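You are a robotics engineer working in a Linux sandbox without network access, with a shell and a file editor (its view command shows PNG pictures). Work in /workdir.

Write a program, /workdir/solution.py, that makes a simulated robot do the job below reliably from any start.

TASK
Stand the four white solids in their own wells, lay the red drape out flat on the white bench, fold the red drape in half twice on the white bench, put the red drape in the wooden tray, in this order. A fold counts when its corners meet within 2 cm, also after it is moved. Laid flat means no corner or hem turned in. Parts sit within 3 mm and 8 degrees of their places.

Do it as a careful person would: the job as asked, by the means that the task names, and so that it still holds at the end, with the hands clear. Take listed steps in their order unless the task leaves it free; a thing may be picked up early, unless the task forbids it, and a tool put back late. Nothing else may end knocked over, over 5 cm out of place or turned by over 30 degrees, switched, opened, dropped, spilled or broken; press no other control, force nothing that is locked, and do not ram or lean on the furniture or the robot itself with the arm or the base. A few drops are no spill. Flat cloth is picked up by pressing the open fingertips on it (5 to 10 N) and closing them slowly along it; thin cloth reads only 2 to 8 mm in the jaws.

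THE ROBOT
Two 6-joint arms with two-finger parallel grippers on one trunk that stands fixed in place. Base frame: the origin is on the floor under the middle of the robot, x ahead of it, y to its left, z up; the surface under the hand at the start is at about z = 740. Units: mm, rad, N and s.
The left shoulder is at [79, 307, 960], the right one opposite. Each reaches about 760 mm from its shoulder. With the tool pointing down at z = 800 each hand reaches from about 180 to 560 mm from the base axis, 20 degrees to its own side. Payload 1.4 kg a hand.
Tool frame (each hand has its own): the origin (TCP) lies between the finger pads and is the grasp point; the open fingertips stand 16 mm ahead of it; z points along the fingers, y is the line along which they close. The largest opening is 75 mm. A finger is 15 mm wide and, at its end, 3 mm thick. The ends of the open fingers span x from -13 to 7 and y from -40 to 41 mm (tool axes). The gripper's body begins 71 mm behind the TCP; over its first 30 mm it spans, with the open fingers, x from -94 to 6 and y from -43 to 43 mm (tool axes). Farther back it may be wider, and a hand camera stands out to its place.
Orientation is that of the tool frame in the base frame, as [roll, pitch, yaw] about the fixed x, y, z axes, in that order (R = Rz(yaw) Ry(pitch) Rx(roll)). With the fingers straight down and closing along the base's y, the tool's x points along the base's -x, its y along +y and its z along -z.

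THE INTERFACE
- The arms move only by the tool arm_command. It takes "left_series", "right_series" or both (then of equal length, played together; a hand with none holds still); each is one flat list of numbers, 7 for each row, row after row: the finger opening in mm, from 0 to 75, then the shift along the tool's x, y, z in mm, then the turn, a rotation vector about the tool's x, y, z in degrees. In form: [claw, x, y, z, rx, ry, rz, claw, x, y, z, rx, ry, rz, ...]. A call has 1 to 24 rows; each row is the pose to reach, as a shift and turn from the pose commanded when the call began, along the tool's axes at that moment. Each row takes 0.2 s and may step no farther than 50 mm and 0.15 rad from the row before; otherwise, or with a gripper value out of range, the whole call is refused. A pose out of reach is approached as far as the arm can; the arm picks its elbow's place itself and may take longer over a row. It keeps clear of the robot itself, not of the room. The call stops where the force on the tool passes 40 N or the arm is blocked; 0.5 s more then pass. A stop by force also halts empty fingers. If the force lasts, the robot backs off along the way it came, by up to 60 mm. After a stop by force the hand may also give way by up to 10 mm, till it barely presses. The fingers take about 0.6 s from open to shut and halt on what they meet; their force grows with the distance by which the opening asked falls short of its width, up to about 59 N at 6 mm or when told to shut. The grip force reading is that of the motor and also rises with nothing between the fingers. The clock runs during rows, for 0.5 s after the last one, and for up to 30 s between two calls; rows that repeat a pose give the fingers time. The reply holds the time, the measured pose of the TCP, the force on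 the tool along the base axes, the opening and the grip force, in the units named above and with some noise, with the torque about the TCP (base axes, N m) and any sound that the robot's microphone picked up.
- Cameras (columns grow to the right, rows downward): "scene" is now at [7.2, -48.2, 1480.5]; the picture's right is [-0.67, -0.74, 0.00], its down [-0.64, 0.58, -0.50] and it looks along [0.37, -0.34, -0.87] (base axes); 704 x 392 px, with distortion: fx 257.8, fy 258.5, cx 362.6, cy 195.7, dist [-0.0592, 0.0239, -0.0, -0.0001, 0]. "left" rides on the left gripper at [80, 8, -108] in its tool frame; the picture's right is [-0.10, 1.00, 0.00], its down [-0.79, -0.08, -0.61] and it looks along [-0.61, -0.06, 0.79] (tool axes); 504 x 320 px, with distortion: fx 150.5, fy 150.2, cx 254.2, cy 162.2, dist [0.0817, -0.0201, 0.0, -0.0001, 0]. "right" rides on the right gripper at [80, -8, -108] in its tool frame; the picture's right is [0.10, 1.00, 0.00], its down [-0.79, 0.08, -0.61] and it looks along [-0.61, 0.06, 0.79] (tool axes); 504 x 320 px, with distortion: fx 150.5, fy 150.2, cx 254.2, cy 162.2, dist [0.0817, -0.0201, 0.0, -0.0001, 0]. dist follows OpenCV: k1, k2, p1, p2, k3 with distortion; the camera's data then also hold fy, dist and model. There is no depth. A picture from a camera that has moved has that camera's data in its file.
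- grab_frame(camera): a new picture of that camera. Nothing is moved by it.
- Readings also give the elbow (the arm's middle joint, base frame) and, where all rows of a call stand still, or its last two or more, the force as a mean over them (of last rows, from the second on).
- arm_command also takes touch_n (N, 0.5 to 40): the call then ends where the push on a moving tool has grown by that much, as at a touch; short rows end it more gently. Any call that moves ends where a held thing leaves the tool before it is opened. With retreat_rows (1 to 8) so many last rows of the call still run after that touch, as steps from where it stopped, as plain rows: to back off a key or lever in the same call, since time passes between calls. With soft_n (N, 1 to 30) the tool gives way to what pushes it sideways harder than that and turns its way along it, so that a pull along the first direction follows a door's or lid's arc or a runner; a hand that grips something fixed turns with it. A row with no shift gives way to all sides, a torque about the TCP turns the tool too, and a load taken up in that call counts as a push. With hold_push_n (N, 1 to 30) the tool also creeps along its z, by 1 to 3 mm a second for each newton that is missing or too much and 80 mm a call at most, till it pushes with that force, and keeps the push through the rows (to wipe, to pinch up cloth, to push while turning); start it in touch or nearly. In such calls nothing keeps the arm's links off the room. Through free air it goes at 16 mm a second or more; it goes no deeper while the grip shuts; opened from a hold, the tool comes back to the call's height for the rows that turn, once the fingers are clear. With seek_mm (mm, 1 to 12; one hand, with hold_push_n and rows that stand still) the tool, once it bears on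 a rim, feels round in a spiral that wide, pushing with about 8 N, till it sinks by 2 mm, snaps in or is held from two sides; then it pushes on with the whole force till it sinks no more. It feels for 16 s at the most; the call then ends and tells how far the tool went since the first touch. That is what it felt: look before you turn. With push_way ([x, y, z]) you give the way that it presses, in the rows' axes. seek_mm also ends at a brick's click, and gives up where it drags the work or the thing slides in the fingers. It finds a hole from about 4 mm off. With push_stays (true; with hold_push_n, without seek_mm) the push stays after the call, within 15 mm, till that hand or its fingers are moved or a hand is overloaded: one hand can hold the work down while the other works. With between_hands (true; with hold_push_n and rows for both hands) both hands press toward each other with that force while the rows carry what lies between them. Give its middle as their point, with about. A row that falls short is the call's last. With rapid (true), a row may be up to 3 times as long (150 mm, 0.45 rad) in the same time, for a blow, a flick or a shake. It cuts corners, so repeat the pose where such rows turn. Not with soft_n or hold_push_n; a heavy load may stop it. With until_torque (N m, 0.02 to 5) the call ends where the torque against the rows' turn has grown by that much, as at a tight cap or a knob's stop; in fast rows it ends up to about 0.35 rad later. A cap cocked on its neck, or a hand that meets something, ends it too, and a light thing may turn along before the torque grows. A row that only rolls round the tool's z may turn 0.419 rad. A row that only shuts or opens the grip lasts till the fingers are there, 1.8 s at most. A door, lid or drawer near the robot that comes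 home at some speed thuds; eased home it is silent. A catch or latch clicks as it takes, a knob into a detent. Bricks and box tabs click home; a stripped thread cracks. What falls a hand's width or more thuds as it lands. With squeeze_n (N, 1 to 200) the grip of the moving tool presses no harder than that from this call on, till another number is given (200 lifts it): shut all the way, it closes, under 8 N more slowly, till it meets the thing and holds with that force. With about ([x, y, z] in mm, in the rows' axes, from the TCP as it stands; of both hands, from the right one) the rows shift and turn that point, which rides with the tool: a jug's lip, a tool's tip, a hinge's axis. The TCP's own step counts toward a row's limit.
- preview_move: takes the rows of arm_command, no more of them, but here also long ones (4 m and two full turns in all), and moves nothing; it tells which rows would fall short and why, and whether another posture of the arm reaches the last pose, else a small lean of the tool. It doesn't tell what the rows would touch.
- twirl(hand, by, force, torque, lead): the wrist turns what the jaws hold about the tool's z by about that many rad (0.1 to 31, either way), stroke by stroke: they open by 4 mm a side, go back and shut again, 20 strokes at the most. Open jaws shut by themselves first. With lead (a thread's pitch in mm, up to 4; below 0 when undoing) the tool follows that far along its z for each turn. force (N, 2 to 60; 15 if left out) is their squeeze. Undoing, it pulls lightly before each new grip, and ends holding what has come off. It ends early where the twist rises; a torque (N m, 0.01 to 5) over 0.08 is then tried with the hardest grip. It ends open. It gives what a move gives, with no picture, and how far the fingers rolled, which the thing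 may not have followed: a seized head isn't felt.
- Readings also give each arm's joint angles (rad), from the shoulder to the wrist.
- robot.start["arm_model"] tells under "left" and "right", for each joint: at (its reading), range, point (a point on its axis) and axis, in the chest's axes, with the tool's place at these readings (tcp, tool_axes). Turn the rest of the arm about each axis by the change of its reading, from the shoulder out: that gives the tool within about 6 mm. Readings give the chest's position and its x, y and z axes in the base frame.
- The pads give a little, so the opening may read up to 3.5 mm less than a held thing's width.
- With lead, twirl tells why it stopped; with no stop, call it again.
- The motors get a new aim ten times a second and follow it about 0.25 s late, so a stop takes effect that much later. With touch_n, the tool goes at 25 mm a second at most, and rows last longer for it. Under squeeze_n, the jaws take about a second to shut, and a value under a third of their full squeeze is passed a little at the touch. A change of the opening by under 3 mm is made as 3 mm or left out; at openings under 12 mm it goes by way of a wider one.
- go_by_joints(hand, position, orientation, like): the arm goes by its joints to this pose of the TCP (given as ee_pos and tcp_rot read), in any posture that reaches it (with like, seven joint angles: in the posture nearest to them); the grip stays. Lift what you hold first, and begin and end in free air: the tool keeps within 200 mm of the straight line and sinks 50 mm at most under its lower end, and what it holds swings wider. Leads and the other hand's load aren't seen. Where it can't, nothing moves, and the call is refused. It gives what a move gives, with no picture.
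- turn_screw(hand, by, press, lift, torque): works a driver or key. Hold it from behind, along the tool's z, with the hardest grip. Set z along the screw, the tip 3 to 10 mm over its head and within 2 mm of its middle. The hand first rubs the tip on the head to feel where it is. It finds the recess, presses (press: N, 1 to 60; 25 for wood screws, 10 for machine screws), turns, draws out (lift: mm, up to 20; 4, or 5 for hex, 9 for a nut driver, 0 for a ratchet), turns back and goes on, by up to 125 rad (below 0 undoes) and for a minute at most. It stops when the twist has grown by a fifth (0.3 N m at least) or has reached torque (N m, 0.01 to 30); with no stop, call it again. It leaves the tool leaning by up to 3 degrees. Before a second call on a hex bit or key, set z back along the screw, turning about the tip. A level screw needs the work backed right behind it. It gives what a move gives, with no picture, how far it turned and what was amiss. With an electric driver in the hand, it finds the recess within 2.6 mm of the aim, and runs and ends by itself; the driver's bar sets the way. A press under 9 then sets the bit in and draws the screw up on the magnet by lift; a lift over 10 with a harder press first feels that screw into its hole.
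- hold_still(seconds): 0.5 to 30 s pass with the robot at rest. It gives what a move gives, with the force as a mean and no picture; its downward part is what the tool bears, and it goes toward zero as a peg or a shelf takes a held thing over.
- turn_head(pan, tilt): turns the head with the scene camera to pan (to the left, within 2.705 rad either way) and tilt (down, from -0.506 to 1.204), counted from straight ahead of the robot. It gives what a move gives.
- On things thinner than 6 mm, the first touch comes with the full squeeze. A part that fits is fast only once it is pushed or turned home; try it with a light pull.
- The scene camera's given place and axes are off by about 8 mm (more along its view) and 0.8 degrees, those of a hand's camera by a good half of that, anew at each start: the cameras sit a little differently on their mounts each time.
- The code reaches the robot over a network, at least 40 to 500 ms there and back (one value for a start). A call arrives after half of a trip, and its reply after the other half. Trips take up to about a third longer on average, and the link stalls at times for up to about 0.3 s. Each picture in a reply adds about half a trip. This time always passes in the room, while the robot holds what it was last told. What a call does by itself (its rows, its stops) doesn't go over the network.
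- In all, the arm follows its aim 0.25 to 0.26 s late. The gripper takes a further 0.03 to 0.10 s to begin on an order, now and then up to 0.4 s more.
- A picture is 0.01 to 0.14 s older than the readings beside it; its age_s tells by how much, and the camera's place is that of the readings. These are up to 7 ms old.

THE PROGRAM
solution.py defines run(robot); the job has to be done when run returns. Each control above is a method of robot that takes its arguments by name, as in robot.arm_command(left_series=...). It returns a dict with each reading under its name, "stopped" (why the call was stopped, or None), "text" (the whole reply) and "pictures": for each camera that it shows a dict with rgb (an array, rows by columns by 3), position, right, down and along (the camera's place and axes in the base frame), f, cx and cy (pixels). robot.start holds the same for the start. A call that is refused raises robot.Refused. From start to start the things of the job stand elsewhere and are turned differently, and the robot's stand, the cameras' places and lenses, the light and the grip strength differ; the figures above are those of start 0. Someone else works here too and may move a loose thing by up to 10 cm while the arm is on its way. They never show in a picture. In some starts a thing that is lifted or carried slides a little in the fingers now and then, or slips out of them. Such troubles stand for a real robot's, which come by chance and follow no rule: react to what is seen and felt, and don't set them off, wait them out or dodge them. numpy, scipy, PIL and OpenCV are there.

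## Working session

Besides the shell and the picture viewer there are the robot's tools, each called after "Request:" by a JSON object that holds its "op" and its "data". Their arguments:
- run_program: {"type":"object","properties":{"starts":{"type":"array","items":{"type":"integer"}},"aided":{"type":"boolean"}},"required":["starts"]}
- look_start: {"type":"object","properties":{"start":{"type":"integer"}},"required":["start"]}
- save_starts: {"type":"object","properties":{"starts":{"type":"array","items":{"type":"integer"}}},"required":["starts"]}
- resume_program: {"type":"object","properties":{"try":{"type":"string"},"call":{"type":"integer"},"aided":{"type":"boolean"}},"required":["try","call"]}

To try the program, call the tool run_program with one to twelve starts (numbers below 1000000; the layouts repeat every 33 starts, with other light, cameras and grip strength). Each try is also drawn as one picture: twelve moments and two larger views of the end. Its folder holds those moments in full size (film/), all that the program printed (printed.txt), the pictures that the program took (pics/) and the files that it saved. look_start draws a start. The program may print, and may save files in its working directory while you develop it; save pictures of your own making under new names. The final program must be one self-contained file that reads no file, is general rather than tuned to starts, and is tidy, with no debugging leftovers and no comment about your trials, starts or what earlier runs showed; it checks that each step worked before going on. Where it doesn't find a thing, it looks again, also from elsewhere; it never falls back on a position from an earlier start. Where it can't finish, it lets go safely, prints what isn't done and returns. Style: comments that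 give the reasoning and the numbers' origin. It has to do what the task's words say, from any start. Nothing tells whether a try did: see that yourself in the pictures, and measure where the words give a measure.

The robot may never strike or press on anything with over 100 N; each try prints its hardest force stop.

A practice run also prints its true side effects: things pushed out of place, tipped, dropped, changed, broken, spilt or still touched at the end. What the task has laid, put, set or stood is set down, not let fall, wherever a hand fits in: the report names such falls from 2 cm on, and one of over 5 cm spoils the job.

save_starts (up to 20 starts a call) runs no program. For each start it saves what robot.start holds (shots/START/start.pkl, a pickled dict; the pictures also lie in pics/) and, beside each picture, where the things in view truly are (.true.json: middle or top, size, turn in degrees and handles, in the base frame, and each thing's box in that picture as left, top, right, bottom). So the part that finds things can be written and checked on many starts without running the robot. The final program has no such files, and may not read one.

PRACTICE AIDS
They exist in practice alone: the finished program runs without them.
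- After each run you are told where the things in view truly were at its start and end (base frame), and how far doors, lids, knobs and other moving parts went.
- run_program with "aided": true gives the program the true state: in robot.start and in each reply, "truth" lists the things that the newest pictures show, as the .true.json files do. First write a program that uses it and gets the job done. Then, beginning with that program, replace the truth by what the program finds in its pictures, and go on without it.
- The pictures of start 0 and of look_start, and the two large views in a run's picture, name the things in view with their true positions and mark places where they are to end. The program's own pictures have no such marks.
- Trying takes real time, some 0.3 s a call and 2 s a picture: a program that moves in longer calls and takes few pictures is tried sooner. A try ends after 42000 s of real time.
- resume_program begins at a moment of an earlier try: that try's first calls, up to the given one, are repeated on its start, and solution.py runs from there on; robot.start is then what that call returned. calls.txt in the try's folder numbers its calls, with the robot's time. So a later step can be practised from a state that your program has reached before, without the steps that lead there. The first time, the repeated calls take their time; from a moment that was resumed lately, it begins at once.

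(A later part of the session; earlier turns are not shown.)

View /workdir/v/a.png

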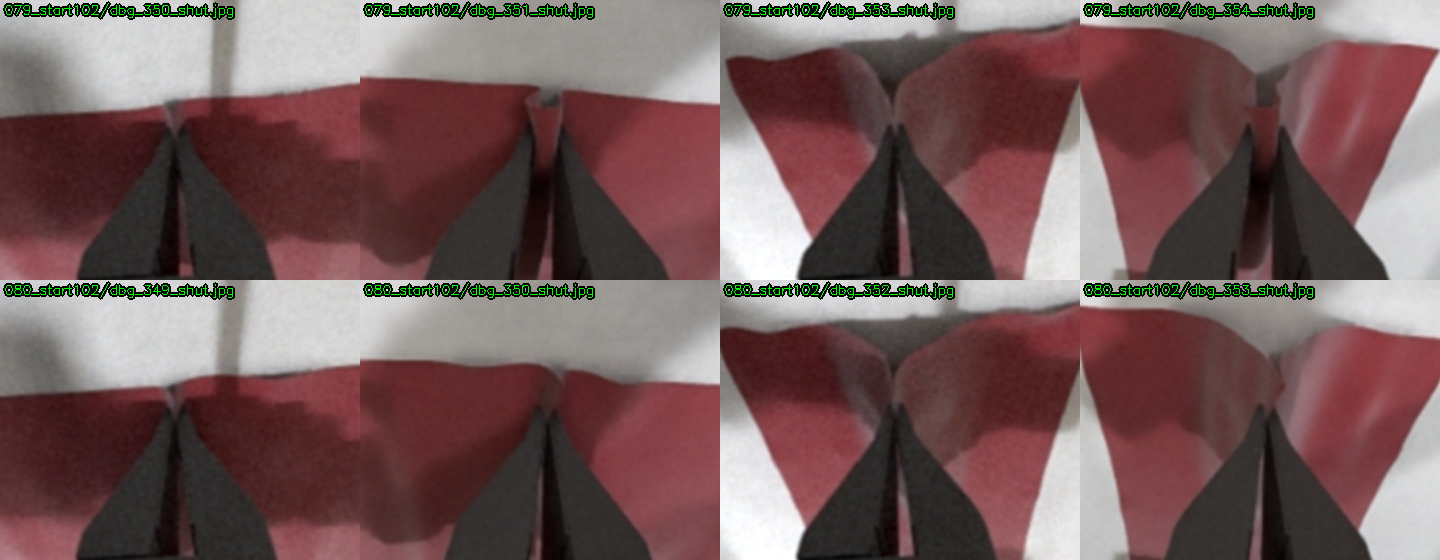

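```bash
cd /workdir
grep -n "GAPS\|stow\|widths" runs/073_start102/log.txt | tail -22 | cut -c1-200; echo; grep -v refind runs/047*/log.txt | cut -c1-220 | tail -30; cat src/20_motion.py | sed -n 1,308p
```

```text
15:   widths [1.9, 2] call 320
35:   widths [2, 2] call 350
48:GAPS1 [95.  1.  5.] [-62. -16.   0.] worst 95
56:   widths [2.2] call 379
59:   widths [2] call 388
71:GAPS2 [-12.  59.   0.] [ -37. -115.    1.] [-26.  60.   3.] worst 175 xy 175
75:DRAPE stow [[288, 145, 741], [230, 131, 741], [229, 117, 744], [404, 113, 742]] open 0.25 top 775.0 call 402 real 476
76:GAPS3 [-12.  59.   0.] [ -37. -115.    1.] [-26.  60.   3.] worst 175 xy 175
81:   widths [3.1] call 412
83:   stow -0.48 right turn -15 by spine 1.0
87:DRAPE stow [[284, -207, 747], [233, -207, 746], [219, -237, 746], [390, -263, 747]] open 0.25 top 778.0 call 420 real 585
88:GAPS3 [-32.   7.   0.] [ 11. -50.   1.] [ -21. -165.    1.] worst 173 xy 173

VARIANT ii=34,w=60,z=60
[ 0.6 20. ] 0.3865506850820843
   pressed right [-1.3  3.6 -4. ] [-1.9 -2.7 11.3]
   shut right [ 3.5 -9.8 -2.7] [-2.7 -9.8  9.1]
   widths [8.8] call 223
DRAPE got [[481, 314, 747], [488, 321, 741], [493, 303, 758], [482, 306, 751]] open 0.24 top 762.0 call 224 real 36
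     tips [403.2 154.8 740.2] 8.8
   lack 0.00 [-1. 11.  1.] 0.1 s
DRAPE rim [[375, 66, 747], [382, 72, 741], [390, 49, 758], [376, 57, 751]] open 0.22 top 817.0 call 227 real 56
     tips [313.7 -95.9 799.6] 8.2
   lack 0.00 [-0.  4.  0.] 0.0 s
DRAPE half [[394, -55, 749], [401, -48, 741], [409, -65, 761], [395, -60, 750]] open 0.23 top 814.0 call 230 real 68
     tips [ 340.  -228.5  799.2] 8.2
DRAPE down [[415, -161, 751], [420, -157, 746], [432, -182, 761], [414, -169, 754]] open 0.26 top 770.0 call 236 real 92
     tips [ 354.5 -347.7  755.2] 8.2
DRAPE C [[416, -166, 751], [421, -162, 746], [433, -187, 761], [415, -174, 754]] open 0.26 top 765.0 call 240 real 103
{'name': 'red drape', 'centre': [345, -272, 748], 'corners': [[227, -192, 746], [261, -387, 747], [450, -355, 746], [421, -162, 746]], 'top_z': 765, 'own_corners': [[416, -166, 751], [421, -162, 746], [433, -187, 761], [
real 103
# -------------------------------------------------------------------- motion

# The joints are springs (N m per rad) with dry friction: each comes to rest
# short of its aim by DEAD_BAND, half the width of its hysteresis loop.
STIFFNESS = np.array([80.0, 80.0, 80.0, 10.0, 10.0, 10.0])
DEAD_BAND = np.radians([0.3, 1.45, 1.0, 0.8, 0.65, 0.55])
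# Behind the motor, each link trails by the play of its gear.
GEAR_PLAY = np.radians([0.14, 0.08, 0.04, 0.04, 0.07, 0.08])
JITTER = np.radians(0.15)  # the scatter of where a joint comes to rest
ROW_MM, ROW_RAD, CALL_ROWS = 48.0, 0.145, 24  # just inside arm_command's limits
ARMS_APART = 25.0  # each arm may trail its command by some 10 mm
DETOURS = sorted(itertools.product(range(0, 121, 20), range(-60, 121, 20)), key=lambda d: np.hypot(*d))
LIFT = 95.0  # how far a hand comes straight down and goes straight up
CLEAR_Z = BENCH_Z + 115  # a hand above this passes over everything on the bench


def spread_over(knots, count, way=None):
    """So many even steps through knots that lie so far along a way; the first knot is left out."""
    way = np.arange(len(knots)) if way is None else way
    return np.array([np.interp(np.linspace(0, way[-1], count + 1)[1:], way, k) for k in np.transpose(knots)]).T


class Arm:
    """One arm: what it was told, what it reads, and how its readings err."""

    def __init__(self, hand, reading):
        self.hand, self.shoulder = hand, SHOULDER[hand]
        self.ahead = inverse(hand, self.shoulder + [300, 0, -100], tool_turn(0))
        self.set_error(np.zeros(12))
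        self.wall = level(0), 1000.0  # the way to the wall behind the bench and its distance, once they are known
        self.update(reading)
        self.told, self.claw = self.read, OPEN  # the pose that the next rows count from
        self.forget_aim()

    def forget_aim(self):
        self.drag = np.zeros(6)  # the way that each joint last moved, -1 to 1
        self.aim = self.q        # the true joint angles that are aimed at
        self.push = np.zeros(3)  # the force that the tool is asked to exert
        self.trim = np.zeros(6)  # what settling has added to the command

    def set_error(self, error):
        """Six joint offsets, then a shift and a turn of the whole arm.

        The shift is counted at a tool ahead of the shoulder, where it is least.
        """
        self.error, self.offset, self.turn = error, error[:6], turn_matrix(error[9:])
        read, true = (forward(self.hand, self.ahead + d)[0] for d in (0, self.offset))
        self.shift = read + error[6:9] - self.turn @ true

    def tool(self, q):
        """The true pose of the tool at true joint angles."""
        p, R = forward(self.hand, q)
        return self.turn @ p + self.shift, self.turn @ R

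    def joints(self, p, R):
        return inverse(self.hand, (p - self.shift) @ self.turn, self.turn.T @ R)

    def update(self, reading):
        turn = Rotation.from_euler("xyz", reading[self.hand + "_tcp_rot"]).as_matrix()
        self.read = (np.array(reading[self.hand + "_ee_pos"], float), turn)
        self.width = float(reading[self.hand + "_width"])
        self.force = np.array(reading[self.hand + "_contact_force"], float)

    @property
    def q(self):
        return inverse(self.hand, *self.read) + self.offset - GEAR_PLAY * self.drag

    @property
    def pose(self):
        return self.tool(self.q)

    @property
    def goal(self):
        return self.tool(self.aim)

    def leeways(self, p, R):
        """About the radians left to the joint stops, to singular elbow, wrist and shoulder, to robot, wall and bench."""
        q = self.joints(p, R)
        short = norm(self.tool(q)[0] - p) if q[2] <= ELBOW_STRAIGHT else 0.0
        centres, radii = p + OPEN_HAND[:, :3] @ R.T, OPEN_HAND[:, 3]
        # Within 0.35 rad of a straight elbow, its friction alone reads as 40 N and stops the arm.
        return np.append(np.minimum(q - self.offset - Q_LOW, Q_HIGH + self.offset - q),
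                         [0.5 * (q[2] - ELBOW_STRAIGHT - 0.35) - short / 100, 1.25 - abs(q[4] - np.pi / 2),
                          (norm((p - R @ HAND - self.shoulder)[:2]) - 45) / 300,
                          (body_gap(self.hand, q - self.offset) - 10) / 150,
                          (self.wall[1] - centres @ self.wall[0] - radii).min() / 200,
                          (centres[:, 2] - radii - BENCH_Z)[BEHIND_FINGERS].min() / 70])

    def leeway(self, p, R):
        return self.leeways(p, R).min()

    def line(self, p, R=None, step=30.0, rows=1, start=None):
        """Joint rows that take the tool along a straight line."""
        p0, R0 = start or self.goal
        turn = turn_vector(R0.T @ (R0 if R is None else R))
        n = int(np.ceil(max(rows, norm(p - p0) / step, norm(turn) * 280 / step)))
        return [self.joints(p0 + t * (p - p0), R0 @ turn_matrix(t * turn))
                for t in np.arange(1, n + 1) / n]

    def swing(self, p, R, floor=CLEAR_Z, step=40.0):
        """Joint rows to a pose: by the joints, but over floor and round the robot itself."""
        def cleared(q):
            place, turn = self.tool(q)
            lowest = (place[2] + OPEN_HAND[:, :3] @ turn[2] - OPEN_HAND[:, 3]).min()
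            place = place + max(0.0, floor - lowest) * UP
            out = level(heading(place - self.shoulder))
            for rise, away in DETOURS:
                if self.leeway(place + rise * UP + away * out, turn) > enough:
                    return self.joints(place + rise * UP + away * out, turn)
            return q

        enough = min(0.08, self.leeway(p, R), self.leeway(*self.goal)) - 0.01
        end = self.joints(p, R)
        knots = np.array([self.aim, *map(cleared, np.linspace(self.aim, end, 25)), end])
        poses = [self.tool(q) for q in knots]
        way = np.cumsum([0] + [max(norm(b[0] - a[0]), 300 * norm(turn_vector(a[1].T @ b[1])), 1e-3)
                               for a, b in zip(poses, poses[1:])])
        self.trim = np.zeros(6)
        return spread_over(knots, int(np.ceil(way[-1] / step)), way)

    def order(self, q, push):
        """The pose to command so that the joints come to q and the tool exerts push."""
        self.drag = np.clip(self.drag + (q - self.aim) / 0.002, -1, 1)
        self.aim, self.push = q, push
        points, _, p, _ = chain(self.hand, q)
        band = DEAD_BAND.copy()
        # The shoulder's friction grows with its load, so with the wrist's reach.
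        band[1] *= 0.55 + 0.45 * norm((points[3] - points[1])[:2]) / 380
        spring = jacobian(self.hand, q)[:3].T @ push / 1000 / STIFFNESS
        told = q - self.offset + self.drag * (band + GEAR_PLAY) + spring + self.trim
        told[2] = max(told[2], ELBOW_STRAIGHT + 0.1)
        return forward(self.hand, np.clip(told, Q_LOW + 0.04, Q_HIGH - 0.04))

    def make_up(self):
        """Add to the command what each joint still lacks, where that is more than its jitter."""
        lack = self.aim - self.q
        matters = abs(lack) > JITTER + GEAR_PLAY
        # A joint that has gone too far must cross its dead band again, and then tends to jump.
        back = matters & (lack * self.drag < 0)
        self.trim += matters * lack - back * np.sign(lack) * 2 * JITTER
        self.drag = np.where(matters, np.sign(lack), self.drag)


def in_short_rows(tracks):
    """The same tracks, with rows put in wherever a step is longer than arm_command takes."""
    rows = {arm: [arm.told] for arm in tracks}
    for poses in zip(*tracks.values()):
        steps = [(p - old[-1][0], turn_vector(old[-1][1].T @ R), claw)
                 for (p, R, claw), old in zip(poses, rows.values())]
        parts = int(max(max(norm(shift) / ROW_MM, norm(turn) / ROW_RAD) for shift, turn, _ in steps)) + 1
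        for (shift, turn, claw), old in zip(steps, rows.values()):
            p, R = old[-1][:2]
            old += [(p + t * shift, R @ turn_matrix(t * turn), claw) for t in np.arange(1, parts + 1) / parts]
    return {arm: old[1:] for arm, old in rows.items()}


class Rig:
    """The robot with its two arms."""

    def __init__(self, robot):
        self.robot = robot
        self.left, self.right = self.arms = [Arm(hand, robot.start) for hand in SIDE]
        self.reply = robot.start

    def note(self, reply):
        self.reply = reply
        for arm in self.arms:
            arm.update(reply)

    def wait(self, seconds):
        self.note(self.robot.hold_still(seconds=seconds))

    def play(self, paths, claw=None, push=(0, 0, 0), rest=2):
        """Run joint rows ({arm: rows}) while the opening and the push ramp to new values.

        The wrists need two rows of rest to catch up.
        """
        n = max(len(path) for path in paths.values())
        tracks = {arm: [] for arm in paths}
        for arm, path in paths.items():
            claw0, push0 = arm.claw, arm.push
            claw1 = claw0 if claw is None else claw[arm] if isinstance(claw, dict) else claw
            for t, q in zip(np.arange(1, n + 1) / n, spread_over([arm.aim, *path], n)):
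                pose = arm.order(q, push0 + t * (np.asarray(push) - push0))
                tracks[arm].append((*pose, claw0 + t * (claw1 - claw0)))
            tracks[arm] += tracks[arm][-1:] * rest
        self.follow(tracks)

    def follow(self, tracks):
        """Command poses ({arm: [(place, turn, opening)]}), call after call.

        A joint that sticks in its dead band can stop a call as blocked, and a change in a pinched
        fold as a lost load. These are worth going on after, as is a joint that grazes its end.
        """
        stops = 0
        while any(tracks.values()):
            tracks = in_short_rows(tracks)
            done = min(CALL_ROWS, *map(len, tracks.values()))
            series = {}
            for arm, track in tracks.items():
                p0, R0 = arm.told
                series[arm.hand + "_series"] = [
                    float(x) for p, R, claw in track[:done]
                    for x in (np.clip(claw, 0, OPEN), *(R0.T @ (p - p0)), *np.degrees(turn_vector(R0.T @ R)))]
            self.note(self.robot.arm_command(**series))
            short = re.search(".*out of reach.*", self.reply["text"])
            trouble = self.reply["stopped"] or (short and short[0])
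            if trouble:
                print("  !", trouble[:150], [a.width for a in tracks])  # dev
                row = re.search(r"row (\d+)", trouble)
                done, stops = min(done, int(row[1])) if row else done, stops + 1 + ("outside" in trouble)
            for arm, track in tracks.items():
                arm.told, arm.claw = track[done - 1][:2], track[done - 1][2]
                if trouble:
                    self.resync(arm)
            if trouble and (stops > 3 or not re.search("blocked|left the|at its end", trouble)):
                for arm in tracks:
                    arm.forget_aim()
                raise Stopped(trouble)
            tracks = {arm: track[done - bool(trouble and not short):] for arm, track in tracks.items()}

    def resync(self, arm):
        """Make the commanded pose known again by commanding the present one in the base frame."""
        p, R = arm.told = arm.read
        try:
            self.note(self.robot.go_by_joints(
                hand=arm.hand, position=p.tolist(),
                orientation=Rotation.from_matrix(R).as_euler("xyz").tolist(),
                like=list(self.reply[arm.hand + "_joint angles"])))
        except self.robot.Refused as refusal:
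            print("The commanded pose is taken from the reading:", refusal)

    def move(self, arm, p, R=None, step=30.0, **options):
        self.play({arm: arm.line(p, R, step)}, **options)

    def stay(self, arms, rows, **options):
        """Rows in which only the opening or the push changes."""
        self.play({arm: [arm.aim] * rows for arm in arms}, **options)

    def settle(self, arms, within=2.5, tries=3):
        """Correct the command till the tools read within so many mm of their goals."""
        for _ in range(tries):
            off = [arm for arm in arms if norm(arm.pose[0] - arm.goal[0]) > within]
            if not off:
                return
            for arm in off:
                arm.make_up()
            self.stay(off, 2, rest=0)

    def travel(self, arm, p, R, floor=CLEAR_Z, **options):
        self.travel_all({arm: (p, R)}, floor, **options)

    def travel_all(self, poses, floor=CLEAR_Z, **options):
        """Swing arms to poses ({arm: pose}), bowing outward or one after the other if that keeps them apart."""
        def gaps(rows):
            return np.array([arms_gap(*(dict(zip(rows, row)).get(arm, arm.aim) for arm in self.arms))
                             for row in zip(*rows.values())])

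        paths = {arm: [arm.aim, *arm.swing(*pose, floor)] for arm, pose in poses.items()}
        n, choices = max(map(len, paths.values())) - 1, []
        bow = np.outer(np.minimum(1, 2 * np.sin(np.linspace(0, np.pi, n + 1)[1:])), [-1, 0, 0, 0, 0, 0])
        enough = min(ARMS_APART, *gaps({arm: (path[0], path[-1]) for arm, path in paths.items()})) - 2
        for aside, late in itertools.product((0.0, 0.15, 0.3, 0.5, 0.7), (None, *paths)[:2 * len(paths) - 1]):
            rows = {arm: spread_over(path, n) + aside * bow for arm, path in paths.items()}
            if aside and min(arm.leeway(*arm.tool(q)) for arm in rows for q in rows[arm]) < 0:
                continue
            if late:
                rows = {arm: np.pad(rows[arm], [(n, 0) if arm is late else (0, n), (0, 0)], "edge") for arm in rows}
            choices.append((gaps(rows).min(), rows))
            if choices[-1][0] > enough:
                break
        self.play(max(choices, key=first)[1], **options)

    def let_go(self, arms, claw):
        """Ease the push, open and rise from where the hands truly are."""
        poses = {arm: arm.pose for arm in arms}
        for arm in arms:
            arm.trim = np.zeros(6)
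        self.play({arm: arm.line(*pose) for arm, pose in poses.items()}, rest=1)
        self.stay(arms, 3, claw=claw, rest=1)
        self.play({arm: arm.line(p + np.clip(CLEAR_Z + 45 - p[2], 0, LIFT) * UP, step=12)
                   for arm, (p, _) in poses.items()})

    def back_off(self, arms):
        """After a stop: take the hands a little up and to their own sides, as far as they go."""
        for arm in arms:
            arm.forget_aim()
            try:
                self.move(arm, arm.goal[0] + [0, -30 * SIDE[arm.hand], 40], step=8)
            except Stopped as trouble:
                print(f"The {arm.hand} hand is held up: {trouble}")

    def park(self, arms, tries=4):
        """Swing arms, folded short, to their own sides, out of the scene camera's way."""
        poses = {}
        for arm in arms:
            yaw = -SIDE[arm.hand] * np.radians(118)
            place = arm.shoulder + 210 * level(yaw) + 20 * UP
            if norm(arm.goal[0] - place) > 30:
                poses[arm] = place, tool_turn(yaw)
        try:
            if poses:
                self.travel_all(poses)
        except Stopped:
            if tries == 1:
                raise
            self.back_off(poses)
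            self.park(arms, tries - 1)
```

```bash
cd /workdir && cat src/50_cell.py
```

```text
# ------------------------------------------------------------------- survey

LEANS = sorted(np.radians(np.arange(-55, 56, 5)), key=abs)
EASY = 0.25  # the least ease at which a grip is tried


def find_bench(views, middle, yaws):
    """The bench's top, searched for round a guess of its middle."""
    cells = np.mgrid[-90:91:5, -210:211:5, 0:1].reshape(3, -1).T
    best = -np.inf, None
    for yaw in yaws:
        bench, shifts = BENCH.at(at_height(middle, BENCH.p[2]), rz(yaw)), cells @ rz(yaw).T
        scores = solid_score(bench, views, shifts=shifts, blur=1.2)
        if scores.max() > best[0]:
            best = scores.max(), bench.at(bench.p + shifts[scores.argmax()])
    return fit_solid(best[1], views, spread=(15, 15, 0, 0, 0, 0.05), reaches=(2, 2))


def find_furnishing(view):
    """The holder, the tray and the board in a scene view; None for what it doesn't show."""
    wood, bare = (from_above(view, m, HOLDER.p[2]) for m in (view.wood, view.white & (view.grey > 0.45)))
    holder, holder_seen = find_square(HOLDER, wood - bare, bare - 2 * wood)
    wood[holder.gap(MAP + holder.p * UP) < 30] = 0
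    tray, tray_seen = find_square(TRAY, wood - bare / 2, -wood)
    blue = from_above(view, view.blue, BOARD.p[2])
    board, board_seen = find_square(BOARD, blue, -blue)
    # The robot may hide most of the tray, and the solids half of the board.
    return (holder if holder_seen > 0.5 else None, tray if tray_seen > 0.04 else None,
            board if board_seen > 0.15 else None)


def find_heap(view):
    """A box round the drape, as an obstacle; None if the view doesn't show it."""
    red = np.uint8(from_above(view, view.red, BENCH_Z + 15) > 0.5)
    count, labels, stats, _ = cv2.connectedComponentsWithStats(cv2.morphologyEx(red, cv2.MORPH_OPEN, disc(3)))
    if count < 2:
        return None
    cells = MAP[labels == 1 + stats[1:, cv2.CC_STAT_AREA].argmax()]
    middle, (across, length), angle = cv2.minAreaRect(cells[:, :2].copy())
    # Its skirts are low, so the box is a little smaller than its outline.
    box = Prism("drape", 4, 0.85 * across, 65.0, top=65.0, length=0.85 * length)
    return box.at(at_height(middle, box.rest_z), rz(np.radians(angle)))


def room_round(thing, others):
    """The least gap, seen from above, between a thing and the others; below zero where they overlap."""
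    def beyond(a, b):
        return (((b.place(b.corners) - a.p) @ a.R @ a.faces.T).min(0) - a.depths).max()

    return min(max(beyond(thing, other), beyond(other, thing)) for other in others)


def spread_out(arm, poses, count):
    """So many of the poses, as unlike in their joint angles as can be, in a short order."""
    joints = np.array([arm.joints(*pose) for pose in poses]).reshape(-1, 6)
    weighted = joints * [1.5, 1, 1, 1, 1, 0.7]
    chosen = [0][:len(poses)]
    while len(chosen) < min(count, len(poses)):
        chosen.append(norm(weighted[:, None] - weighted[chosen]).min(1).argmax())
    return [poses[i] for i in sorted(chosen, key=lambda i: joints[i, 5], reverse=arm.aim[5] > 0)]


class Handle:
    """A grip on the holder or the tray: the fingertips' place and the hand's yaw in the thing's axes."""

    def __init__(self, point, yaw, width):
        self.point, self.yaw, self.width, self.opening = point, yaw, width, width + 24

    def pose(self, thing, lean):
        R = tool_turn(thing.yaw + self.yaw, lean)
        return thing.place(self.point) - TIP * R[2, 2] * UP, R


class Cell(Rig):
    """The robot with its cameras, and what it knows of the bench."""

    def __init__(self, robot):
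        super().__init__(robot)
        self.cameras = {arm: Camera(arm.hand, robot.start, arm) for arm in self.arms}
        self.cameras[None] = Camera("scene", robot.start)
        self.holder = self.tray = self.board = self.bench = self.heap = None
        self.solids, self.seated, self.vacated = {}, set(), []
        self.homes = {}  # where the things stood that have been shifted out of the way
        self.first_glance = None
        self.chance = np.random.default_rng(0)

    def look(self, arm=None):
        """A view from an arm's hand, or from the head."""
        camera = self.cameras[arm]
        return View(camera, self.robot.grab_frame(camera=camera.name)["pictures"][camera.name])

    def wall_gap(self, centres, radii):
        """Clearance of balls from the bench's back edge, where the wall is."""
        return (self.bench.across / 2 - (centres - self.bench.p) @ self.bench.R[:, 0] - radii).min()

    def edge_gap(self, points):
        """How far points lie inside the bench's outline."""
        return (self.bench.depths - (points - self.bench.p) @ self.bench.R @ self.bench.faces.T).min(-1)

    def nearest_arm(self, p):
        return min(self.arms, key=lambda arm: norm(p - arm.shoulder))

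    def obstacles(self, but=None):
        things = [self.holder, self.tray, self.board, self.heap, *self.solids.values()]
        return [thing for thing in things if thing and (not but or thing.name != but.name)]

    def ease(self, arm, p, R, balls, obstacles):
        """The least margin of a pose and of the way up from it: 0 for none, near 1 for ample."""
        if R[2, 2] > -0.4 or norm(p - arm.shoulder) > 780:
            return -9.0
        margin = arm.leeway(p, R) / 0.2
        if margin > 0:
            centres, radii = p + balls[:, :3] @ R.T, balls[:, 3]
            # The farther back on the hand, the less exactly its place is known.
            ample = 6 + 0.08 * norm(balls[:, :3])
            margin = min(1.0, margin, arm.leeway(p + LIFT * UP, R) / 0.2, self.wall_gap(centres, radii) / 40,
                         ((centres[:, 2] - BENCH_Z - radii) / ample).min())
            for thing in obstacles:
                gap = ((thing.gap(centres) - radii) / ample).min()
                margin = min(margin, 0.8 + gap / 5 if thing is self.heap else gap)  # the drape may be brushed
        # Of equals, take an upright hand with its wrist little rolled.
        return margin - 0.3 * (1 + R[2, 2]) - 0.02 * abs(arm.joints(p, R)[5])

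    def viewpoints(self, arm, target, nearest, count):
        """Poses in free air that show target above the fingertips, from as near as the arm gets."""
        azimuth, poses = heading(target - arm.shoulder), []
        for distance in np.linspace(nearest, 480, 1500):
            lean, slant, roll, aside, more = self.chance.uniform(
                [-0.15, -0.45, -1.5, -0.2, 0], [0.75, 0.45, 1.5, 0.2, 70])
            R = rz(azimuth) @ ry(-lean) @ rx(slant) @ tool_turn(roll)
            p = target - R @ ((distance + more) * unit([-0.29, aside, 1]) + self.cameras[arm].mount[0])
            centres, radii = p + OPEN_HAND[:, :3] @ R.T, OPEN_HAND[:, 3]
            if ((centres[:, 2] - radii).min() > CLEAR_Z and self.wall_gap(centres, radii) > 90
                    and arm.leeway(p, R) > 0.1):
                poses.append((p, R))
                if len(poses) == 5 * count:
                    break
        return spread_out(arm, poses, count)

    def inspect(self, arm, target, nearest, count):
        """Views of target from several sides."""
        views = []
        self.park([other for other in self.arms if other is not arm])
        for pose in self.viewpoints(arm, target, nearest, count):
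            try:
                self.travel(arm, *pose, claw=OPEN, rest=3)
            except Stopped as trouble:
                print(f"Looking from where the {arm.hand} arm stopped: {trouble}")
            views.append(self.look(arm))
        return views

    def overview(self):
        """Scene views, with the head turned if need be, till holder, tray and board are found."""
        pan, tilt = self.robot.start["head pan, tilt"]
        views, things = [], [None] * 3
        for turn in (0.0, 0.45, -0.45):
            if turn:
                self.note(self.robot.turn_head(pan=pan + turn, tilt=tilt))
            views.append(self.look())
            things = [old or new for old, new in zip(things, find_furnishing(views[-1]))]
            if all(things):
                self.holder, self.tray, self.board = things
                return views
        raise Failed("the holder, the tray and the parts board are not all to be seen")

    def survey(self):
        """Find the furnishing and calibrate the cameras and arms on it."""
        self.park(self.arms)
        views = self.overview()
        self.holder = with_wells_turned_right(self.holder, views)
        # The board and the tray stand toward the bench's two ends, along its front.
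        back = heading(self.board.p - self.tray.p) - np.pi / 2
        self.bench = find_bench(views, (self.board.p + self.tray.p) / 2 + 190 * level(back),
                                back + np.radians(np.arange(-22, 22)))
        for arm in self.arms:
            arm.wall = self.bench.R[:, 0], self.bench.R[:, 0] @ self.bench.p + self.bench.across / 2
        for arm in (self.right, self.left):
            targets = sorted([(self.holder.p, 230), (self.tray.p, 340)],
                             key=lambda target: norm(target[0] - arm.shoulder))
            for target, count in zip(targets, (5, 4)):
                views += self.inspect(arm, *target, count)
        calibrate(views, [self.holder, self.tray])
        self.bench = find_bench(views, self.bench.p, self.bench.yaw + np.radians([-1, 0, 1]))
        self.first_glance = self.glance()

    def refind(self, thing, view, hiding=()):
        """Take the holder's or the tray's pose from a view, if that shows it."""
        seated = [self.solids[name] for name in self.seated]
        found = refind_wood(thing, view, seated + list(hiding))
        if found:
            self.note_moved(thing, found)
        return bool(found)

    def note_moved(self, thing, to):
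        for name in self.seated if thing is self.holder else ():
            self.solids[name] = self.solids[name].within(thing.p, thing.R).carried_by(to.p, to.R)
        thing.p, thing.R = to.p, to.R

    def glance(self):
        """A view from the head with the arms out of the way; notes what has been moved."""
        self.park(self.arms)
        view = self.look()
        for arm in self.arms:
            view.mask_arm(arm)
        self.heap = find_heap(view)
        for thing in (self.holder, self.tray):
            found = refind_wood(thing, view, [self.solids[name] for name in self.seated])
            if found and norm(found.p - thing.p) > 12:
                self.note_moved(thing, found)
        return view

    def neighbours(self, thing):
        """What stays where it is when the holder or the tray is shifted."""
        return [other for other in self.obstacles(but=thing) if thing.gap(at_height(other.p, thing.p[2])) > 0]

    def handles(self, thing):
        """Where the holder or the tray can be gripped, in its own axes: fingertip place, yaw, width."""
        sides = np.arange(4) * np.pi / 2
        if thing is self.tray:
            walls = [(rz(side) @ [along, 137, -2], side, 5.0) for side in sides for along in range(-105, 106, 35)]
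        else:
            # The wall between an empty well and the outside, or a seated solid that can't turn in its well.
            walls = [(centre + rz(side) @ [0, 29, -10], side, 16.0)
                     for name, (centre, _) in WELLS.items() if name not in self.seated
                     for side in sides if centre @ rz(side)[:, 1] > 0]
            walls += [(WELLS[shape.name][0] + 10 * UP, yaw, shape.across)
                      for shape in (CUBE, HEXAGON) if shape.name in self.seated
                      for yaw in np.arange(shape.sides // 2) * 2 * np.pi / shape.sides]
        return [Handle(point, yaw + flip, width) for point, yaw, width in walls for flip in (0, np.pi)]

    def shift_plan(self, thing, goal):
        """The ease, arm, handle and lean of the easiest way to slide the holder or the tray to goal."""
        best, fixed = (-np.inf,), self.neighbours(thing)
        for arm, handle in itertools.product(self.arms, self.handles(thing)):
            balls = hand_balls(handle.opening)
            balls = balls[balls[:, 2] < 0]  # the fingertips go into the thing
            near = [other for other in self.obstacles() if other is thing or other.gap(thing.place(handle.point)) > 0]
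            lever = norm(np.cross(thing.R @ handle.point, unit(goal.p - thing.p)))
            for lean in LEANS:
                ease = np.inf
                for body, obstacles in ((thing, near), (goal, fixed), (goal.at((thing.p + goal.p) / 2), fixed)):
                    if ease > best[0]:
                        ease = min(ease, self.ease(arm, *handle.pose(body, lean), balls, obstacles) - lever / 600)
                best = max(best, (ease, arm, handle, lean), key=first)
        return best

    def shift(self, thing, goal):
        """Slide the holder or the tray along the bench to goal."""
        self.homes.setdefault(thing.name, thing.at(thing.p))
        for _ in range(5):
            if norm(thing.p - goal.p) < 12 and abs(wrap(thing.yaw - goal.yaw)) < 0.15:
                return
            ease, arm, handle, lean = self.shift_plan(thing, goal)
            print("shift", thing.name, (goal.p - thing.p)[:2], round(np.degrees(wrap(goal.yaw - thing.yaw))), "%.2f" % ease, arm.hand, handle.point, handle.width, round(np.degrees(lean)), "call", SPY[0].calls)  # dev
            if ease < -0.1:
                break
            try:
                self.slide(thing, goal, arm, handle, lean)
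            except Stopped as trouble:
                print(f"Shifting the {thing.name} was stopped: {trouble}")
                self.let_go([arm], handle.opening)
                self.glance()
        raise Failed(f"the {thing.name} could not be shifted")

    def slide(self, thing, goal, arm, handle, lean):
        """One try at shifting; it ends early if the thing is not where it was."""
        self.park([other for other in self.arms if other is not arm])
        self.travel(arm, *handle.pose(thing.raised(LIFT), lean), claw=handle.opening, rest=3)
        before = thing.p
        if not self.refind(thing, self.look(arm)) or norm(thing.p - before) > 20:
            self.refind(thing, self.glance())
            if norm(thing.p - before) > 12:
                return
            self.travel(arm, *handle.pose(thing.raised(LIFT), lean), rest=0)
        self.move(arm, *handle.pose(thing.raised(28), lean), step=15)
        self.settle([arm])
        self.move(arm, *handle.pose(thing, lean), step=6, rest=1)
        self.stay([arm], 4, claw=0.0)
        print("   width", arm.width)  # dev
        if abs(arm.width - handle.width) < 3 + 0.3 * handle.width:
            held = thing.within(*arm.pose)
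            self.move(arm, *handle.pose(goal.raised(1), lean), step=8)
            self.settle([arm], within=6)
            if arm.width > handle.width / 4:
                self.note_moved(thing, goal.at(at_height(held.carried_by(*arm.pose).p, thing.p[2])))
        self.let_go([arm], handle.opening - 8)
        if not self.refind(thing, self.look(arm)):
            self.refind(thing, self.glance())
```

```bash
cd /workdir && cat src/60_solids.py; sed -n '1,/SEATED/p' runs/067_start102/log.txt | grep -v "refind" | cut -c1-200 | head -50
```

```text
# --------------------------------------------------------- seating the solids

SOLIDS = [CUBE, HEXAGON, CYLINDER, BALL]  # the round ones last: they leave the fingers most choice
PAD = np.array([-2.0, 0.0, 5.0])  # the point between the pads that is put on a solid's axis
WELL_DEPTH = 16.0
BALL_SINKS = 24.0 - np.sqrt(24.0 ** 2 - 17.0 ** 2)  # it rests on its well's rim
DIP = np.radians(12)  # a tilt that lets a corner of the foot some 5 mm into the well


def grip_pose(solid, lean):
    """The tool's pose with the pads on a ball's middle or on the upper half of a prism."""
    R = solid.R @ tool_turn(0, lean)
    rise = 0.0 if solid.name == BALL.name else 0.22 * solid.height
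    return solid.place(rise * UP) - R @ PAD, R


def seated_pose(shape, holder):
    sinks = BALL_SINKS if shape.name == BALL.name else WELL_DEPTH
    return shape.at(holder.place(WELLS[shape.name][0] + (shape.height / 2 - sinks) * UP), holder.R)


def holds(arm, solid):
    return arm.claw == 0 and -5 < arm.width - solid.across < 1.5


class Seating:
    """The first step: each solid into its well."""

    def __init__(self, cell):
        self.cell = cell
        self.searches = []  # the names of the solids that had to be found again
        self.relayed = set()

    def run(self):
        cell = self.cell
        self.locate(SOLIDS, [cell.board.p], 190)
        # Beyond 660 mm a well takes a lean so flat that the hand's camera meets the bench.
        beyond = norm((cell.holder.p - cell.nearest_arm(cell.holder.p).shoulder)[:2]) + 54 - 660
        if beyond > 0:
            self.fetch_holder(np.clip(beyond + 15, 25, 70))
        for _ in range(20):
            if len(cell.seated) == len(SOLIDS):
                self.check()
                if len(cell.seated) == len(SOLIDS):
                    return
            self.next_move()
        raise Failed("the solids would not all go into their wells")

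    def others(self, *solids):
        """What may hide a part of these solids."""
        names = [solid.name for solid in solids]
        return [other for other in (self.cell.holder, *self.cell.solids.values()) if other.name not in names]

    def locate(self, shapes, places, radius):
        """Look for solids round one place after the other, then at the likeliest one from new sides."""
        cell, views, found = self.cell, [[] for _ in places], [[(0.0, None)] for _ in places]

        def weakest(i):
            return min(map(first, found[i]))

        for visit in range(len(places) + 2):
            i = visit if visit < len(places) else max(range(len(places)), key=weakest)
            views[i] += cell.inspect(cell.nearest_arm(places[i]), at_height(places[i], BENCH_Z + 35), 260, 5)
            floors = [0.0, HOLDER.height] if len(shapes) == 1 and cell.holder.gap(places[i]) < radius else [0.0]
            if views[i]:
                found[i] = find_solids(shapes, views[i], places[i], radius, floors, self.others(*shapes))
                print("locate", places[i][:2], *["%.2f %s" % (s, (miss(b) or "")[9:]) for s, b in found[i]])  # dev
            # The more views agree, the less likely is a fit by chance.
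            if weakest(i) > (0.45 if visit == i else 0.3):
                break
        best = max(range(len(places)), key=weakest)
        if weakest(best) < 0.2:
            raise Failed("a solid is nowhere to be seen")
        cell.solids.update({solid.name: solid for _, solid in found[best]})

    def search(self, solid, last_seen):
        """Find a solid again: where the bench looks changed from the head, or on the way that it went."""
        cell, way = self.cell, np.array([solid.p, last_seen + 1]) * [1, 1, 0]
        cell.seated.discard(solid.name)
        self.searches.append(solid.name)
        view = cell.glance()
        ratio = np.log((view.grey + 0.05) / (cell.first_glance.grey + 0.05))
        changed = (abs(ratio - np.median(ratio)) > 0.08) & view.white & view.open & cell.first_glance.open
        change = cv2.GaussianBlur(from_above(view, changed, BENCH_Z + 15), (0, 0), 20 / MAP_STEP)
        change[cell.edge_gap(MAP) < 10] = 0
        for known in [other.p for other in self.others(solid, HOLDER)] + cell.vacated:
            change[norm((MAP - known)[..., :2]) < 55] = 0
        change /= 1 + (segment_distance(MAP, *way) / 200) ** 2
        places = []
        while change.max() > 0.08 and len(places) < 3:
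            places.append(MAP[np.unravel_index(change.argmax(), change.shape)])
            print("search", solid.name, places[-1], "%.2f" % change.max())  # dev
            change[norm(MAP - places[-1]) < 120] = 0
        for place in np.linspace(*way, 5):
            places += [place] * all(norm(place - p) > 100 for p in places)
        places.sort(key=lambda place: segment_distance(place, *way) > 110)
        self.locate([solid], [at_height(p, BENCH_Z + 20) for p in places], 120)

    def easiest(self, arm, solid, lean, spare):
        """Which of a solid's twins is the easiest to hold with that lean and spare opening."""
        cell, balls = self.cell, hand_balls(solid.across + spare)
        obstacles = cell.obstacles(but=solid)
        # Judged 3 mm higher: it does no harm if the fingertips touch down beside the solid.
        return max(((cell.ease(arm, *grip_pose(twin.raised(3), lean), balls, obstacles), twin)
                    for twin in solid.twins()), key=first)

    def plan(self, solid, goal):
        """The ease, arm, lean and twins of the easiest way to bring solid to goal in one grip."""
        plans = [(-np.inf,)]
        for arm in self.cell.arms:
            for lean in [0.0] if solid.name == BALL.name else LEANS:
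                put, end = self.easiest(arm, goal, lean, 12)
                if put > max(plans, key=first)[0]:
                    take, start = self.easiest(arm, solid, lean, 22)
                    plans.append((min(take, put), arm, lean, start, end))
        return max(plans, key=first)

    def relay(self, solid, goal):
        """A plan that stands the solid on a free spot from where one grip gets it to goal."""
        cell, plans = self.cell, [(-np.inf,)]
        spots = (MAP[::14, ::14] + (BENCH_Z + 5) * UP).reshape(-1, 3)
        room = np.min([thing.gap(spots) for thing in cell.obstacles()] + [cell.edge_gap(spots)], 0)
        spots = spots[(room > 60) & (spots[:, 0] > 240)]
        shoulders = [cell.nearest_arm(p).shoulder for p in (solid.p, goal.p)]
        strain = np.max([abs(norm(spots - shoulder) - 450) for shoulder in shoulders], 0)
        for spot in spots[np.argsort(strain)[:12]]:
            facing = heading(spot - shoulders[1]) + cell.chance.uniform(-0.4, 0.4)
            stand = solid.at(at_height(spot, BENCH_Z + solid.height / 2), rz(facing))
            ease, *way = self.plan(solid, stand)
            plans.append((min(ease, self.plan(stand, goal)[0]), *way))
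            if plans[-1][0] > 3 * EASY:
                break
        return max(plans, key=first)

    def next_move(self):
        cell = self.cell
        waiting = [solid for solid in cell.solids.values() if solid.name not in cell.seated]
        for solid in waiting:
            goal = seated_pose(solid, cell.holder)
            ways = [(*self.plan(solid, goal), self.insert)]
            # A ball that is put down may roll away.
            if ways[0][0] < EASY or ways[0][0] < 2 * EASY and solid.name not in (BALL.name, *self.relayed):
                ways.append((*self.relay(solid, goal), self.set_down))
                self.relayed.add(solid.name)
            ease, *way = max(ways, key=first)
            print(solid.name, way[-1].__name__, ["%.2f" % w[0] for w in ways], way[1:] and (way[0].hand, round(np.degrees(way[1]))), "call", SPY[0].calls)  # dev
            if ease > EASY:
                return self.transfer(*way)
        self.fetch_holder(40)

    def fetch_holder(self, distance):
        """Pull the holder toward the nearer arm, by the way that leaves it the most room."""
        cell = self.cell
        toward = heading(cell.nearest_arm(cell.holder.p).shoulder - cell.holder.p)
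        goals = [cell.holder.at(cell.holder.p + distance / np.cos(aside) * level(toward + aside))
                 for aside in (0, -0.3, 0.3, -0.6, 0.6)]
        loose = [thing for thing in cell.obstacles(but=HOLDER) if thing.name not in cell.seated]
        cell.shift(cell.holder, max(goals, key=lambda goal: min(15, room_round(goal, loose))))

    def transfer(self, arm, lean, start, end, finish):
        """Move one solid; after a mishap, put it back or find out where it has got to."""
        cell, held = self.cell, None
        cell.park([other for other in cell.arms if other is not arm])
        try:
            start, held = self.take(arm, start, lean)
            try:
                cell.move(arm, *grip_pose(start.raised(LIFT), lean), step=15, rest=0)
                finish(arm, held, end)
                cell.vacated.append(start.p)
            except Failed as trouble:
                if not holds(arm, held):
                    raise
                print(f"Putting the {start.name} back: {trouble}.")
                self.set_down(arm, held, start)
                cell.glance()
        except Failed as trouble:
            print(f"Looking for the {start.name} again: {trouble}.")
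            last_seen = arm.pose[0] if held else start.p
            cell.let_go([arm], OPEN)
            self.search(start, last_seen)

    def take(self, arm, solid, lean):
        """Look at a solid again on the way down and grip it; gives its pose, and that in the hand."""
        cell, others, views = self.cell, self.others(solid), []
        cell.travel(arm, *grip_pose(solid.raised(LIFT), lean), claw=solid.across + 22, rest=3)
        for height in (35, 10):
            views.append(cell.look(arm))
            solid = fit_solid(solid, views, others, (5, 5, 1.5, 0, 0, 0.04))
            print("   look", solid.name, "%.2f" % solid_score(solid, views, others, unseen=0.6)[0], miss(solid))  # dev
            # One view may show white on white poorly, so a solid that has been found anew is trusted more.
            if solid_score(solid, views, others, unseen=0.6)[0] < 0.3 * 0.6 ** self.searches.count(solid.name):
                raise Failed("it is not where it was seen")
            cell.move(arm, *grip_pose(solid.raised(height), lean), step=12, rest=3)
            if height == 10 and arm.pose[0][2] > arm.goal[0][2] + 8:
                raise Failed("a finger has landed on it")
            cell.settle([arm])
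        cell.move(arm, *grip_pose(solid, lean), step=4, rest=1)
        cell.stay([arm], 4, claw=0.0)
        if not holds(arm, solid):
            raise Failed(f"the fingers read {arm.width:.0f} mm on it")
        held = solid.within(*arm.pose)
        # The pads have centred it and squared it up.
        return solid, held.at(held.p * [1, 0, 1], tool_turn(0, lean).T)

    def in_hand(self, arm, held):
        """A view from the hand, and the held solid's pose in the hand as that shows it.

        A solid slides downward, if at all. One view hardly tells a turn between
        the pads from a shift, so a turn is believed only if it fits clearly better.
        """
        if not holds(arm, held):
            raise Failed("it has slipped out")
        view = self.cell.look(arm)
        expected = held.carried_by(*view.tool)
        slides = -np.arange(0, 25.0)[:, None] * UP
        scores = solid_score(expected, [view], shifts=slides, blur=1.2) + 0.004 * slides[:, 2]
        slid = fit_solid(expected.at(expected.p + slides[scores.argmax()]), [view], (), (0.7, 0.7, 2, 0, 0, 0))
        fits = [(solid_score(slid, [view])[0] + 0.15, slid)]
        for angle in np.radians([-30, -15, 0, 15, 30]):
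            turned = held.at(held.p - PAD).carried_by(PAD, ry(angle)).carried_by(*view.tool)
            turned = fit_solid(turned, [view], (), (2, 0.3, 2, 0, 0.1, 0), (7, 5, 4, 3, 2, 2), view.tool[1])
            fits.append((solid_score(turned, [view])[0], turned))
        fit = max(fits, key=first)[1]
        print("   held", np.array([f[0] for f in fits]) * 10, fit.p - expected.p, miss(fit)); show(view, [fit, expected], "held")  # dev
        return view, fit.within(*view.tool)

    def set_down(self, arm, held, goal):
        cell = self.cell
        cell.travel(arm, *held.carrier(goal.raised(LIFT)), CLEAR_Z + 10, rest=3)
        _, held = self.in_hand(arm, held)
        cell.move(arm, *held.carrier(goal.raised(12)), step=15)
        cell.move(arm, *held.carrier(goal), step=3, push=-2 * UP)
        cell.solids[held.name] = goal.at(at_height(held.carried_by(*arm.pose).p, goal.p[2]))
        cell.let_go([arm], held.across + 14)

    def insert(self, arm, held, goal):
        """Bring the held solid over its well, look at both, put it in and check that it has sunk."""
        cell, seat, height = self.cell, goal.within(self.cell.holder.p, self.cell.holder.R), LIFT
        for _ in range(10):
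            if cell.ease(arm, *held.carrier(goal.raised(15)), hand_balls(held.across), self.others(held)) < 0:
                raise Failed("its well is out of reach now")
            pose = held.carrier(goal.raised(height))
            cell.play({arm: arm.swing(*pose, CLEAR_Z + 10) if height == LIFT else arm.line(*pose, 15)}, rest=3)
            view, held = self.in_hand(arm, held)
            if not cell.refind(cell.holder, view, [held.carried_by(*view.tool)]) and height == LIFT:
                cell.glance()
                cell.travel(arm, *pose, CLEAR_Z + 10, rest=0)
            old, goal = goal, seat.carried_by(cell.holder.p, cell.holder.R)
            if norm(goal.p - old.p) > 15:
                height = LIFT
            elif height == LIFT:
                height = WELL_DEPTH + 25
            else:
                self.lower_into_well(arm, held, goal)
                off = held.carried_by(*arm.pose).p - goal.p
                print("   down", off, arm.force)  # dev
                if off[2] < 7 and norm(off[:2]) < 9:
                    cell.solids[held.name] = goal
                    cell.seated.add(held.name)
                    return cell.let_go([arm], held.across + 14)
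                height = LIFT
        raise Failed("it does not go into its well")

    def lower_into_well(self, arm, held, goal):
        """Dip a corner of the foot into the well, slide it to the well's corner and stand it up.

        The well's walls then guide the soft wrist, which can't be aimed to the 1 mm they leave.
        """
        cell = self.cell
        obstacles, balls = cell.obstacles(but=held), hand_balls(held.across)

        def tipped(way, beyond, height, tilt):
            """The tool's pose with the foot's corner at way so far beyond and above the well's."""
            R = turn_matrix(tilt * np.cross(UP, unit(goal.R @ way))) @ goal.R
            foot = way - held.height / 2 * UP
            corner = goal.place(foot + beyond * unit(way)) + (WELL_DEPTH + height) * UP
            return held.carrier(goal.at(corner - R @ foot, R))

        if held.name == BALL.name:
            cell.move(arm, *held.carrier(goal.raised(12)), step=6)
            cell.settle([arm])
        else:
            way = max(held.corners[:held.sides] * [1, 1, 0],
                      key=lambda way: cell.ease(arm, *tipped(way, 0, -5, DIP), balls, obstacles)
                      + cell.chance.uniform(0, 0.1))
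            cell.move(arm, *tipped(way, -9, 9, DIP), step=12)
            cell.settle([arm])
            for *stage, side_push in ((-8, -5, DIP, 0), (5, -9, DIP, 1), (3, -WELL_DEPTH, 0, 1)):
                cell.play({arm: arm.line(*tipped(way, *stage), step=8, rows=5)}, rest=0,
                          push=side_push * unit(goal.R @ way) - 1.5 * UP)
        cell.play({arm: arm.line(*held.carrier(goal), rows=4)}, push=-2 * UP)

    def check(self):
        """Look at the filled holder; a solid that doesn't sit in its well is taken up again."""
        cell = self.cell
        views = cell.inspect(cell.nearest_arm(cell.holder.p), cell.holder.p + 30 * UP, 230, 4)
        holder = fit_solid(cell.holder, views, self.others(HOLDER), (5, 5, 2, 0, 0, 0.05), edges=wood_edges)
        for solid in self.others(HOLDER):
            seat, others = seated_pose(solid, holder), self.others(solid)
            tilt = 0.0 if solid.name == BALL.name else 0.1
            fit = fit_solid(seat, views, others, (3, 3, 3, tilt, tilt, 0))
            print("check", solid.name, "%.2f" % solid_score(fit, views, others, unseen=0.6)[0], fit.p - seat.p, miss(fit))  # dev
            if (solid_score(fit, views, others, unseen=0.6)[0] < 0.2 or norm(fit.p - seat.p) > 6
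                    or fit.R[2, 2] < np.cos(np.radians(6))):
                print(f"The {solid.name} does not sit in its well.")
                cell.seated.discard(solid.name)
                cell.solids[solid.name] = fit
locate [264. 441.] 0.63 [-3.6  2.7  1.6] tilt 0/0 0.52 [-4.   2.   1.6] tilt 0/0 0.49 [-4.   4.1  0.8] tilt 0/0 0.57 [-2.4  1.6  0.4] tilt 0/0
cube set_down ['-0.22', '0.48'] ('left', -20) call 48
   look cube 0.86 vs truth [-5.3  1.3  0.8] tilt 0/0
   look cube 0.81 vs truth [-6.1  0.7 -0.4] tilt 0/0
  ! stopped in row 2 (left hand): the arm was blocked (hand on something outside); the commanded pose is now the measured one [66.1]
  ! stopped in row 1 (left hand): the arm was blocked (hand on something outside); the commanded pose is now the measured one [66.1]
Looking for the cube again: stopped in row 1 (left hand): the arm was blocked (hand on something outside); the commanded pose is now the measured one.
locate [224.4 383.7] 0.63 [-3.9  2.5  2.2] tilt 0/0
cube set_down ['-0.23', '0.52'] ('left', -20) call 77
   look cube 0.84 vs truth [-4.6  1.4  1.4] tilt 0/0
   look cube 0.82 vs truth [-5.4  0.5 -0.1] tilt 0/0
  ! stopped in row 2 (left hand): the arm was blocked (hand on something outside); the commanded pose is now the measured one [67.2]
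  ! stopped in row 4 (left hand): the arm was blocked (hand on something outside); the commanded pose is now the measured one [67.2]
  ! stopped in row 2 (left hand): the arm was blocked (hand on something outside); the commanded pose is now the measured one [67.2]
Looking for the cube again: stopped in row 2 (left hand): the arm was blocked (hand on something outside); the commanded pose is now the measured one.
search cube [312. 321.   0.] 0.62
search cube [213. 390.   0.] 0.26
search cube [372. 426.   0.] 0.10
locate [312. 321.] 0.64 [-3.3  1.5  1.2] tilt 0/0
cube set_down ['-0.17', '0.46'] ('left', -20) call 109
   look cube 0.81 vs truth [-5.1  1.2  0.7] tilt 0/0
   look cube 0.73 vs truth [-5.4  0.7 -0.5] tilt 0/0
   held [8.2 5.8 6.6 6.8 5.  3. ] [-0.1  0.1 -0.5] vs truth [-5.3  0.9 -0.5] tilt 1/0
cube insert ['0.60'] ('left', 25) call 128
   look cube 0.82 vs truth [-2.2  2.3 -0.4] tilt 0/0
   look cube 0.81 vs truth [-2.2  1.8 -0.7] tilt 0/0
   held [ 6.3  2.1  3.6  5.1  5.2 -0.3] [ 0.1 -0.   1. ] vs truth [-0.4  6.4 -1. ] tilt 1/1
   held [8.4 5.3 5.3 7.2 5.6 3.3] [0.2 0.2 0.7] vs truth [-1.5  6.6 -0.2] tilt 1/2
   down [-0.1 -1.3  2.2] [-7.  -1.4  3.3]
six-sided prism insert ['0.98'] ('left', 10) call 152
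   look six-sided prism 0.76 vs truth [-2.7  1.8  1.1] tilt 0/0
   look six-sided prism 0.76 vs truth [-2.2  1.4 -1. ] tilt 0/0
   held [ 4.4 -0.2  2.9  3.  -2.8 -6.1] [ 0.4 -0.1  0.3] vs truth [-2.2  3.2 -1.1] tilt 1/1
   held [ 4.8 -0.9  3.   3.6 -2.2 -4.4] [ 0.4  0.1 -0.1] vs truth [-1.7  3.7 -1.1] tilt 1/1
   down [-0.5 -1.  -0.5] [-7.1 -2.6  2. ]
cylinder insert ['0.99'] ('left', 15) call 178
   look cylinder -0.18 vs truth [-6.9 51.3 19.6] tilt 0/90
Looking for the cylinder again: it is not where it was seen.
search cylinder [318. 324.   0.] 0.72
search cylinder [498. 546.   0.] 0.27
search cylinder [615. 510.   0.] 0.11
locate [318. 324.] 0.46 [-5.2  1.9 -0.3] tilt 90/90
cylinder insert ['0.89'] ('left', 50) call 195
   look cylinder 0.68 vs truth [-4.7 -0.5 -0.9] tilt 90/90
   look cylinder 0.68 vs truth [-4.5 -0.3 -2.2] tilt 90/90
   held [ 8.8  0.7  7.7  7.3  7.2 -0.1] [-0.4  0.  -0.6] vs truth [1.8 3.9 1.4] tilt 2/177
   held [ 9.4  0.2  8.1  7.9  7.7 -3.7] [-0.1  0.   0. ] vs truth [0.5 3.4 1.7] tilt 2/177
   down [1.9 0.7 0.4] [ 5.2  0.4 -2.5]
ball insert ['0.74'] ('left', 0) call 222
   look ball 1.04 vs truth [-6.1  0.9 -0.2] tilt 24/0
```

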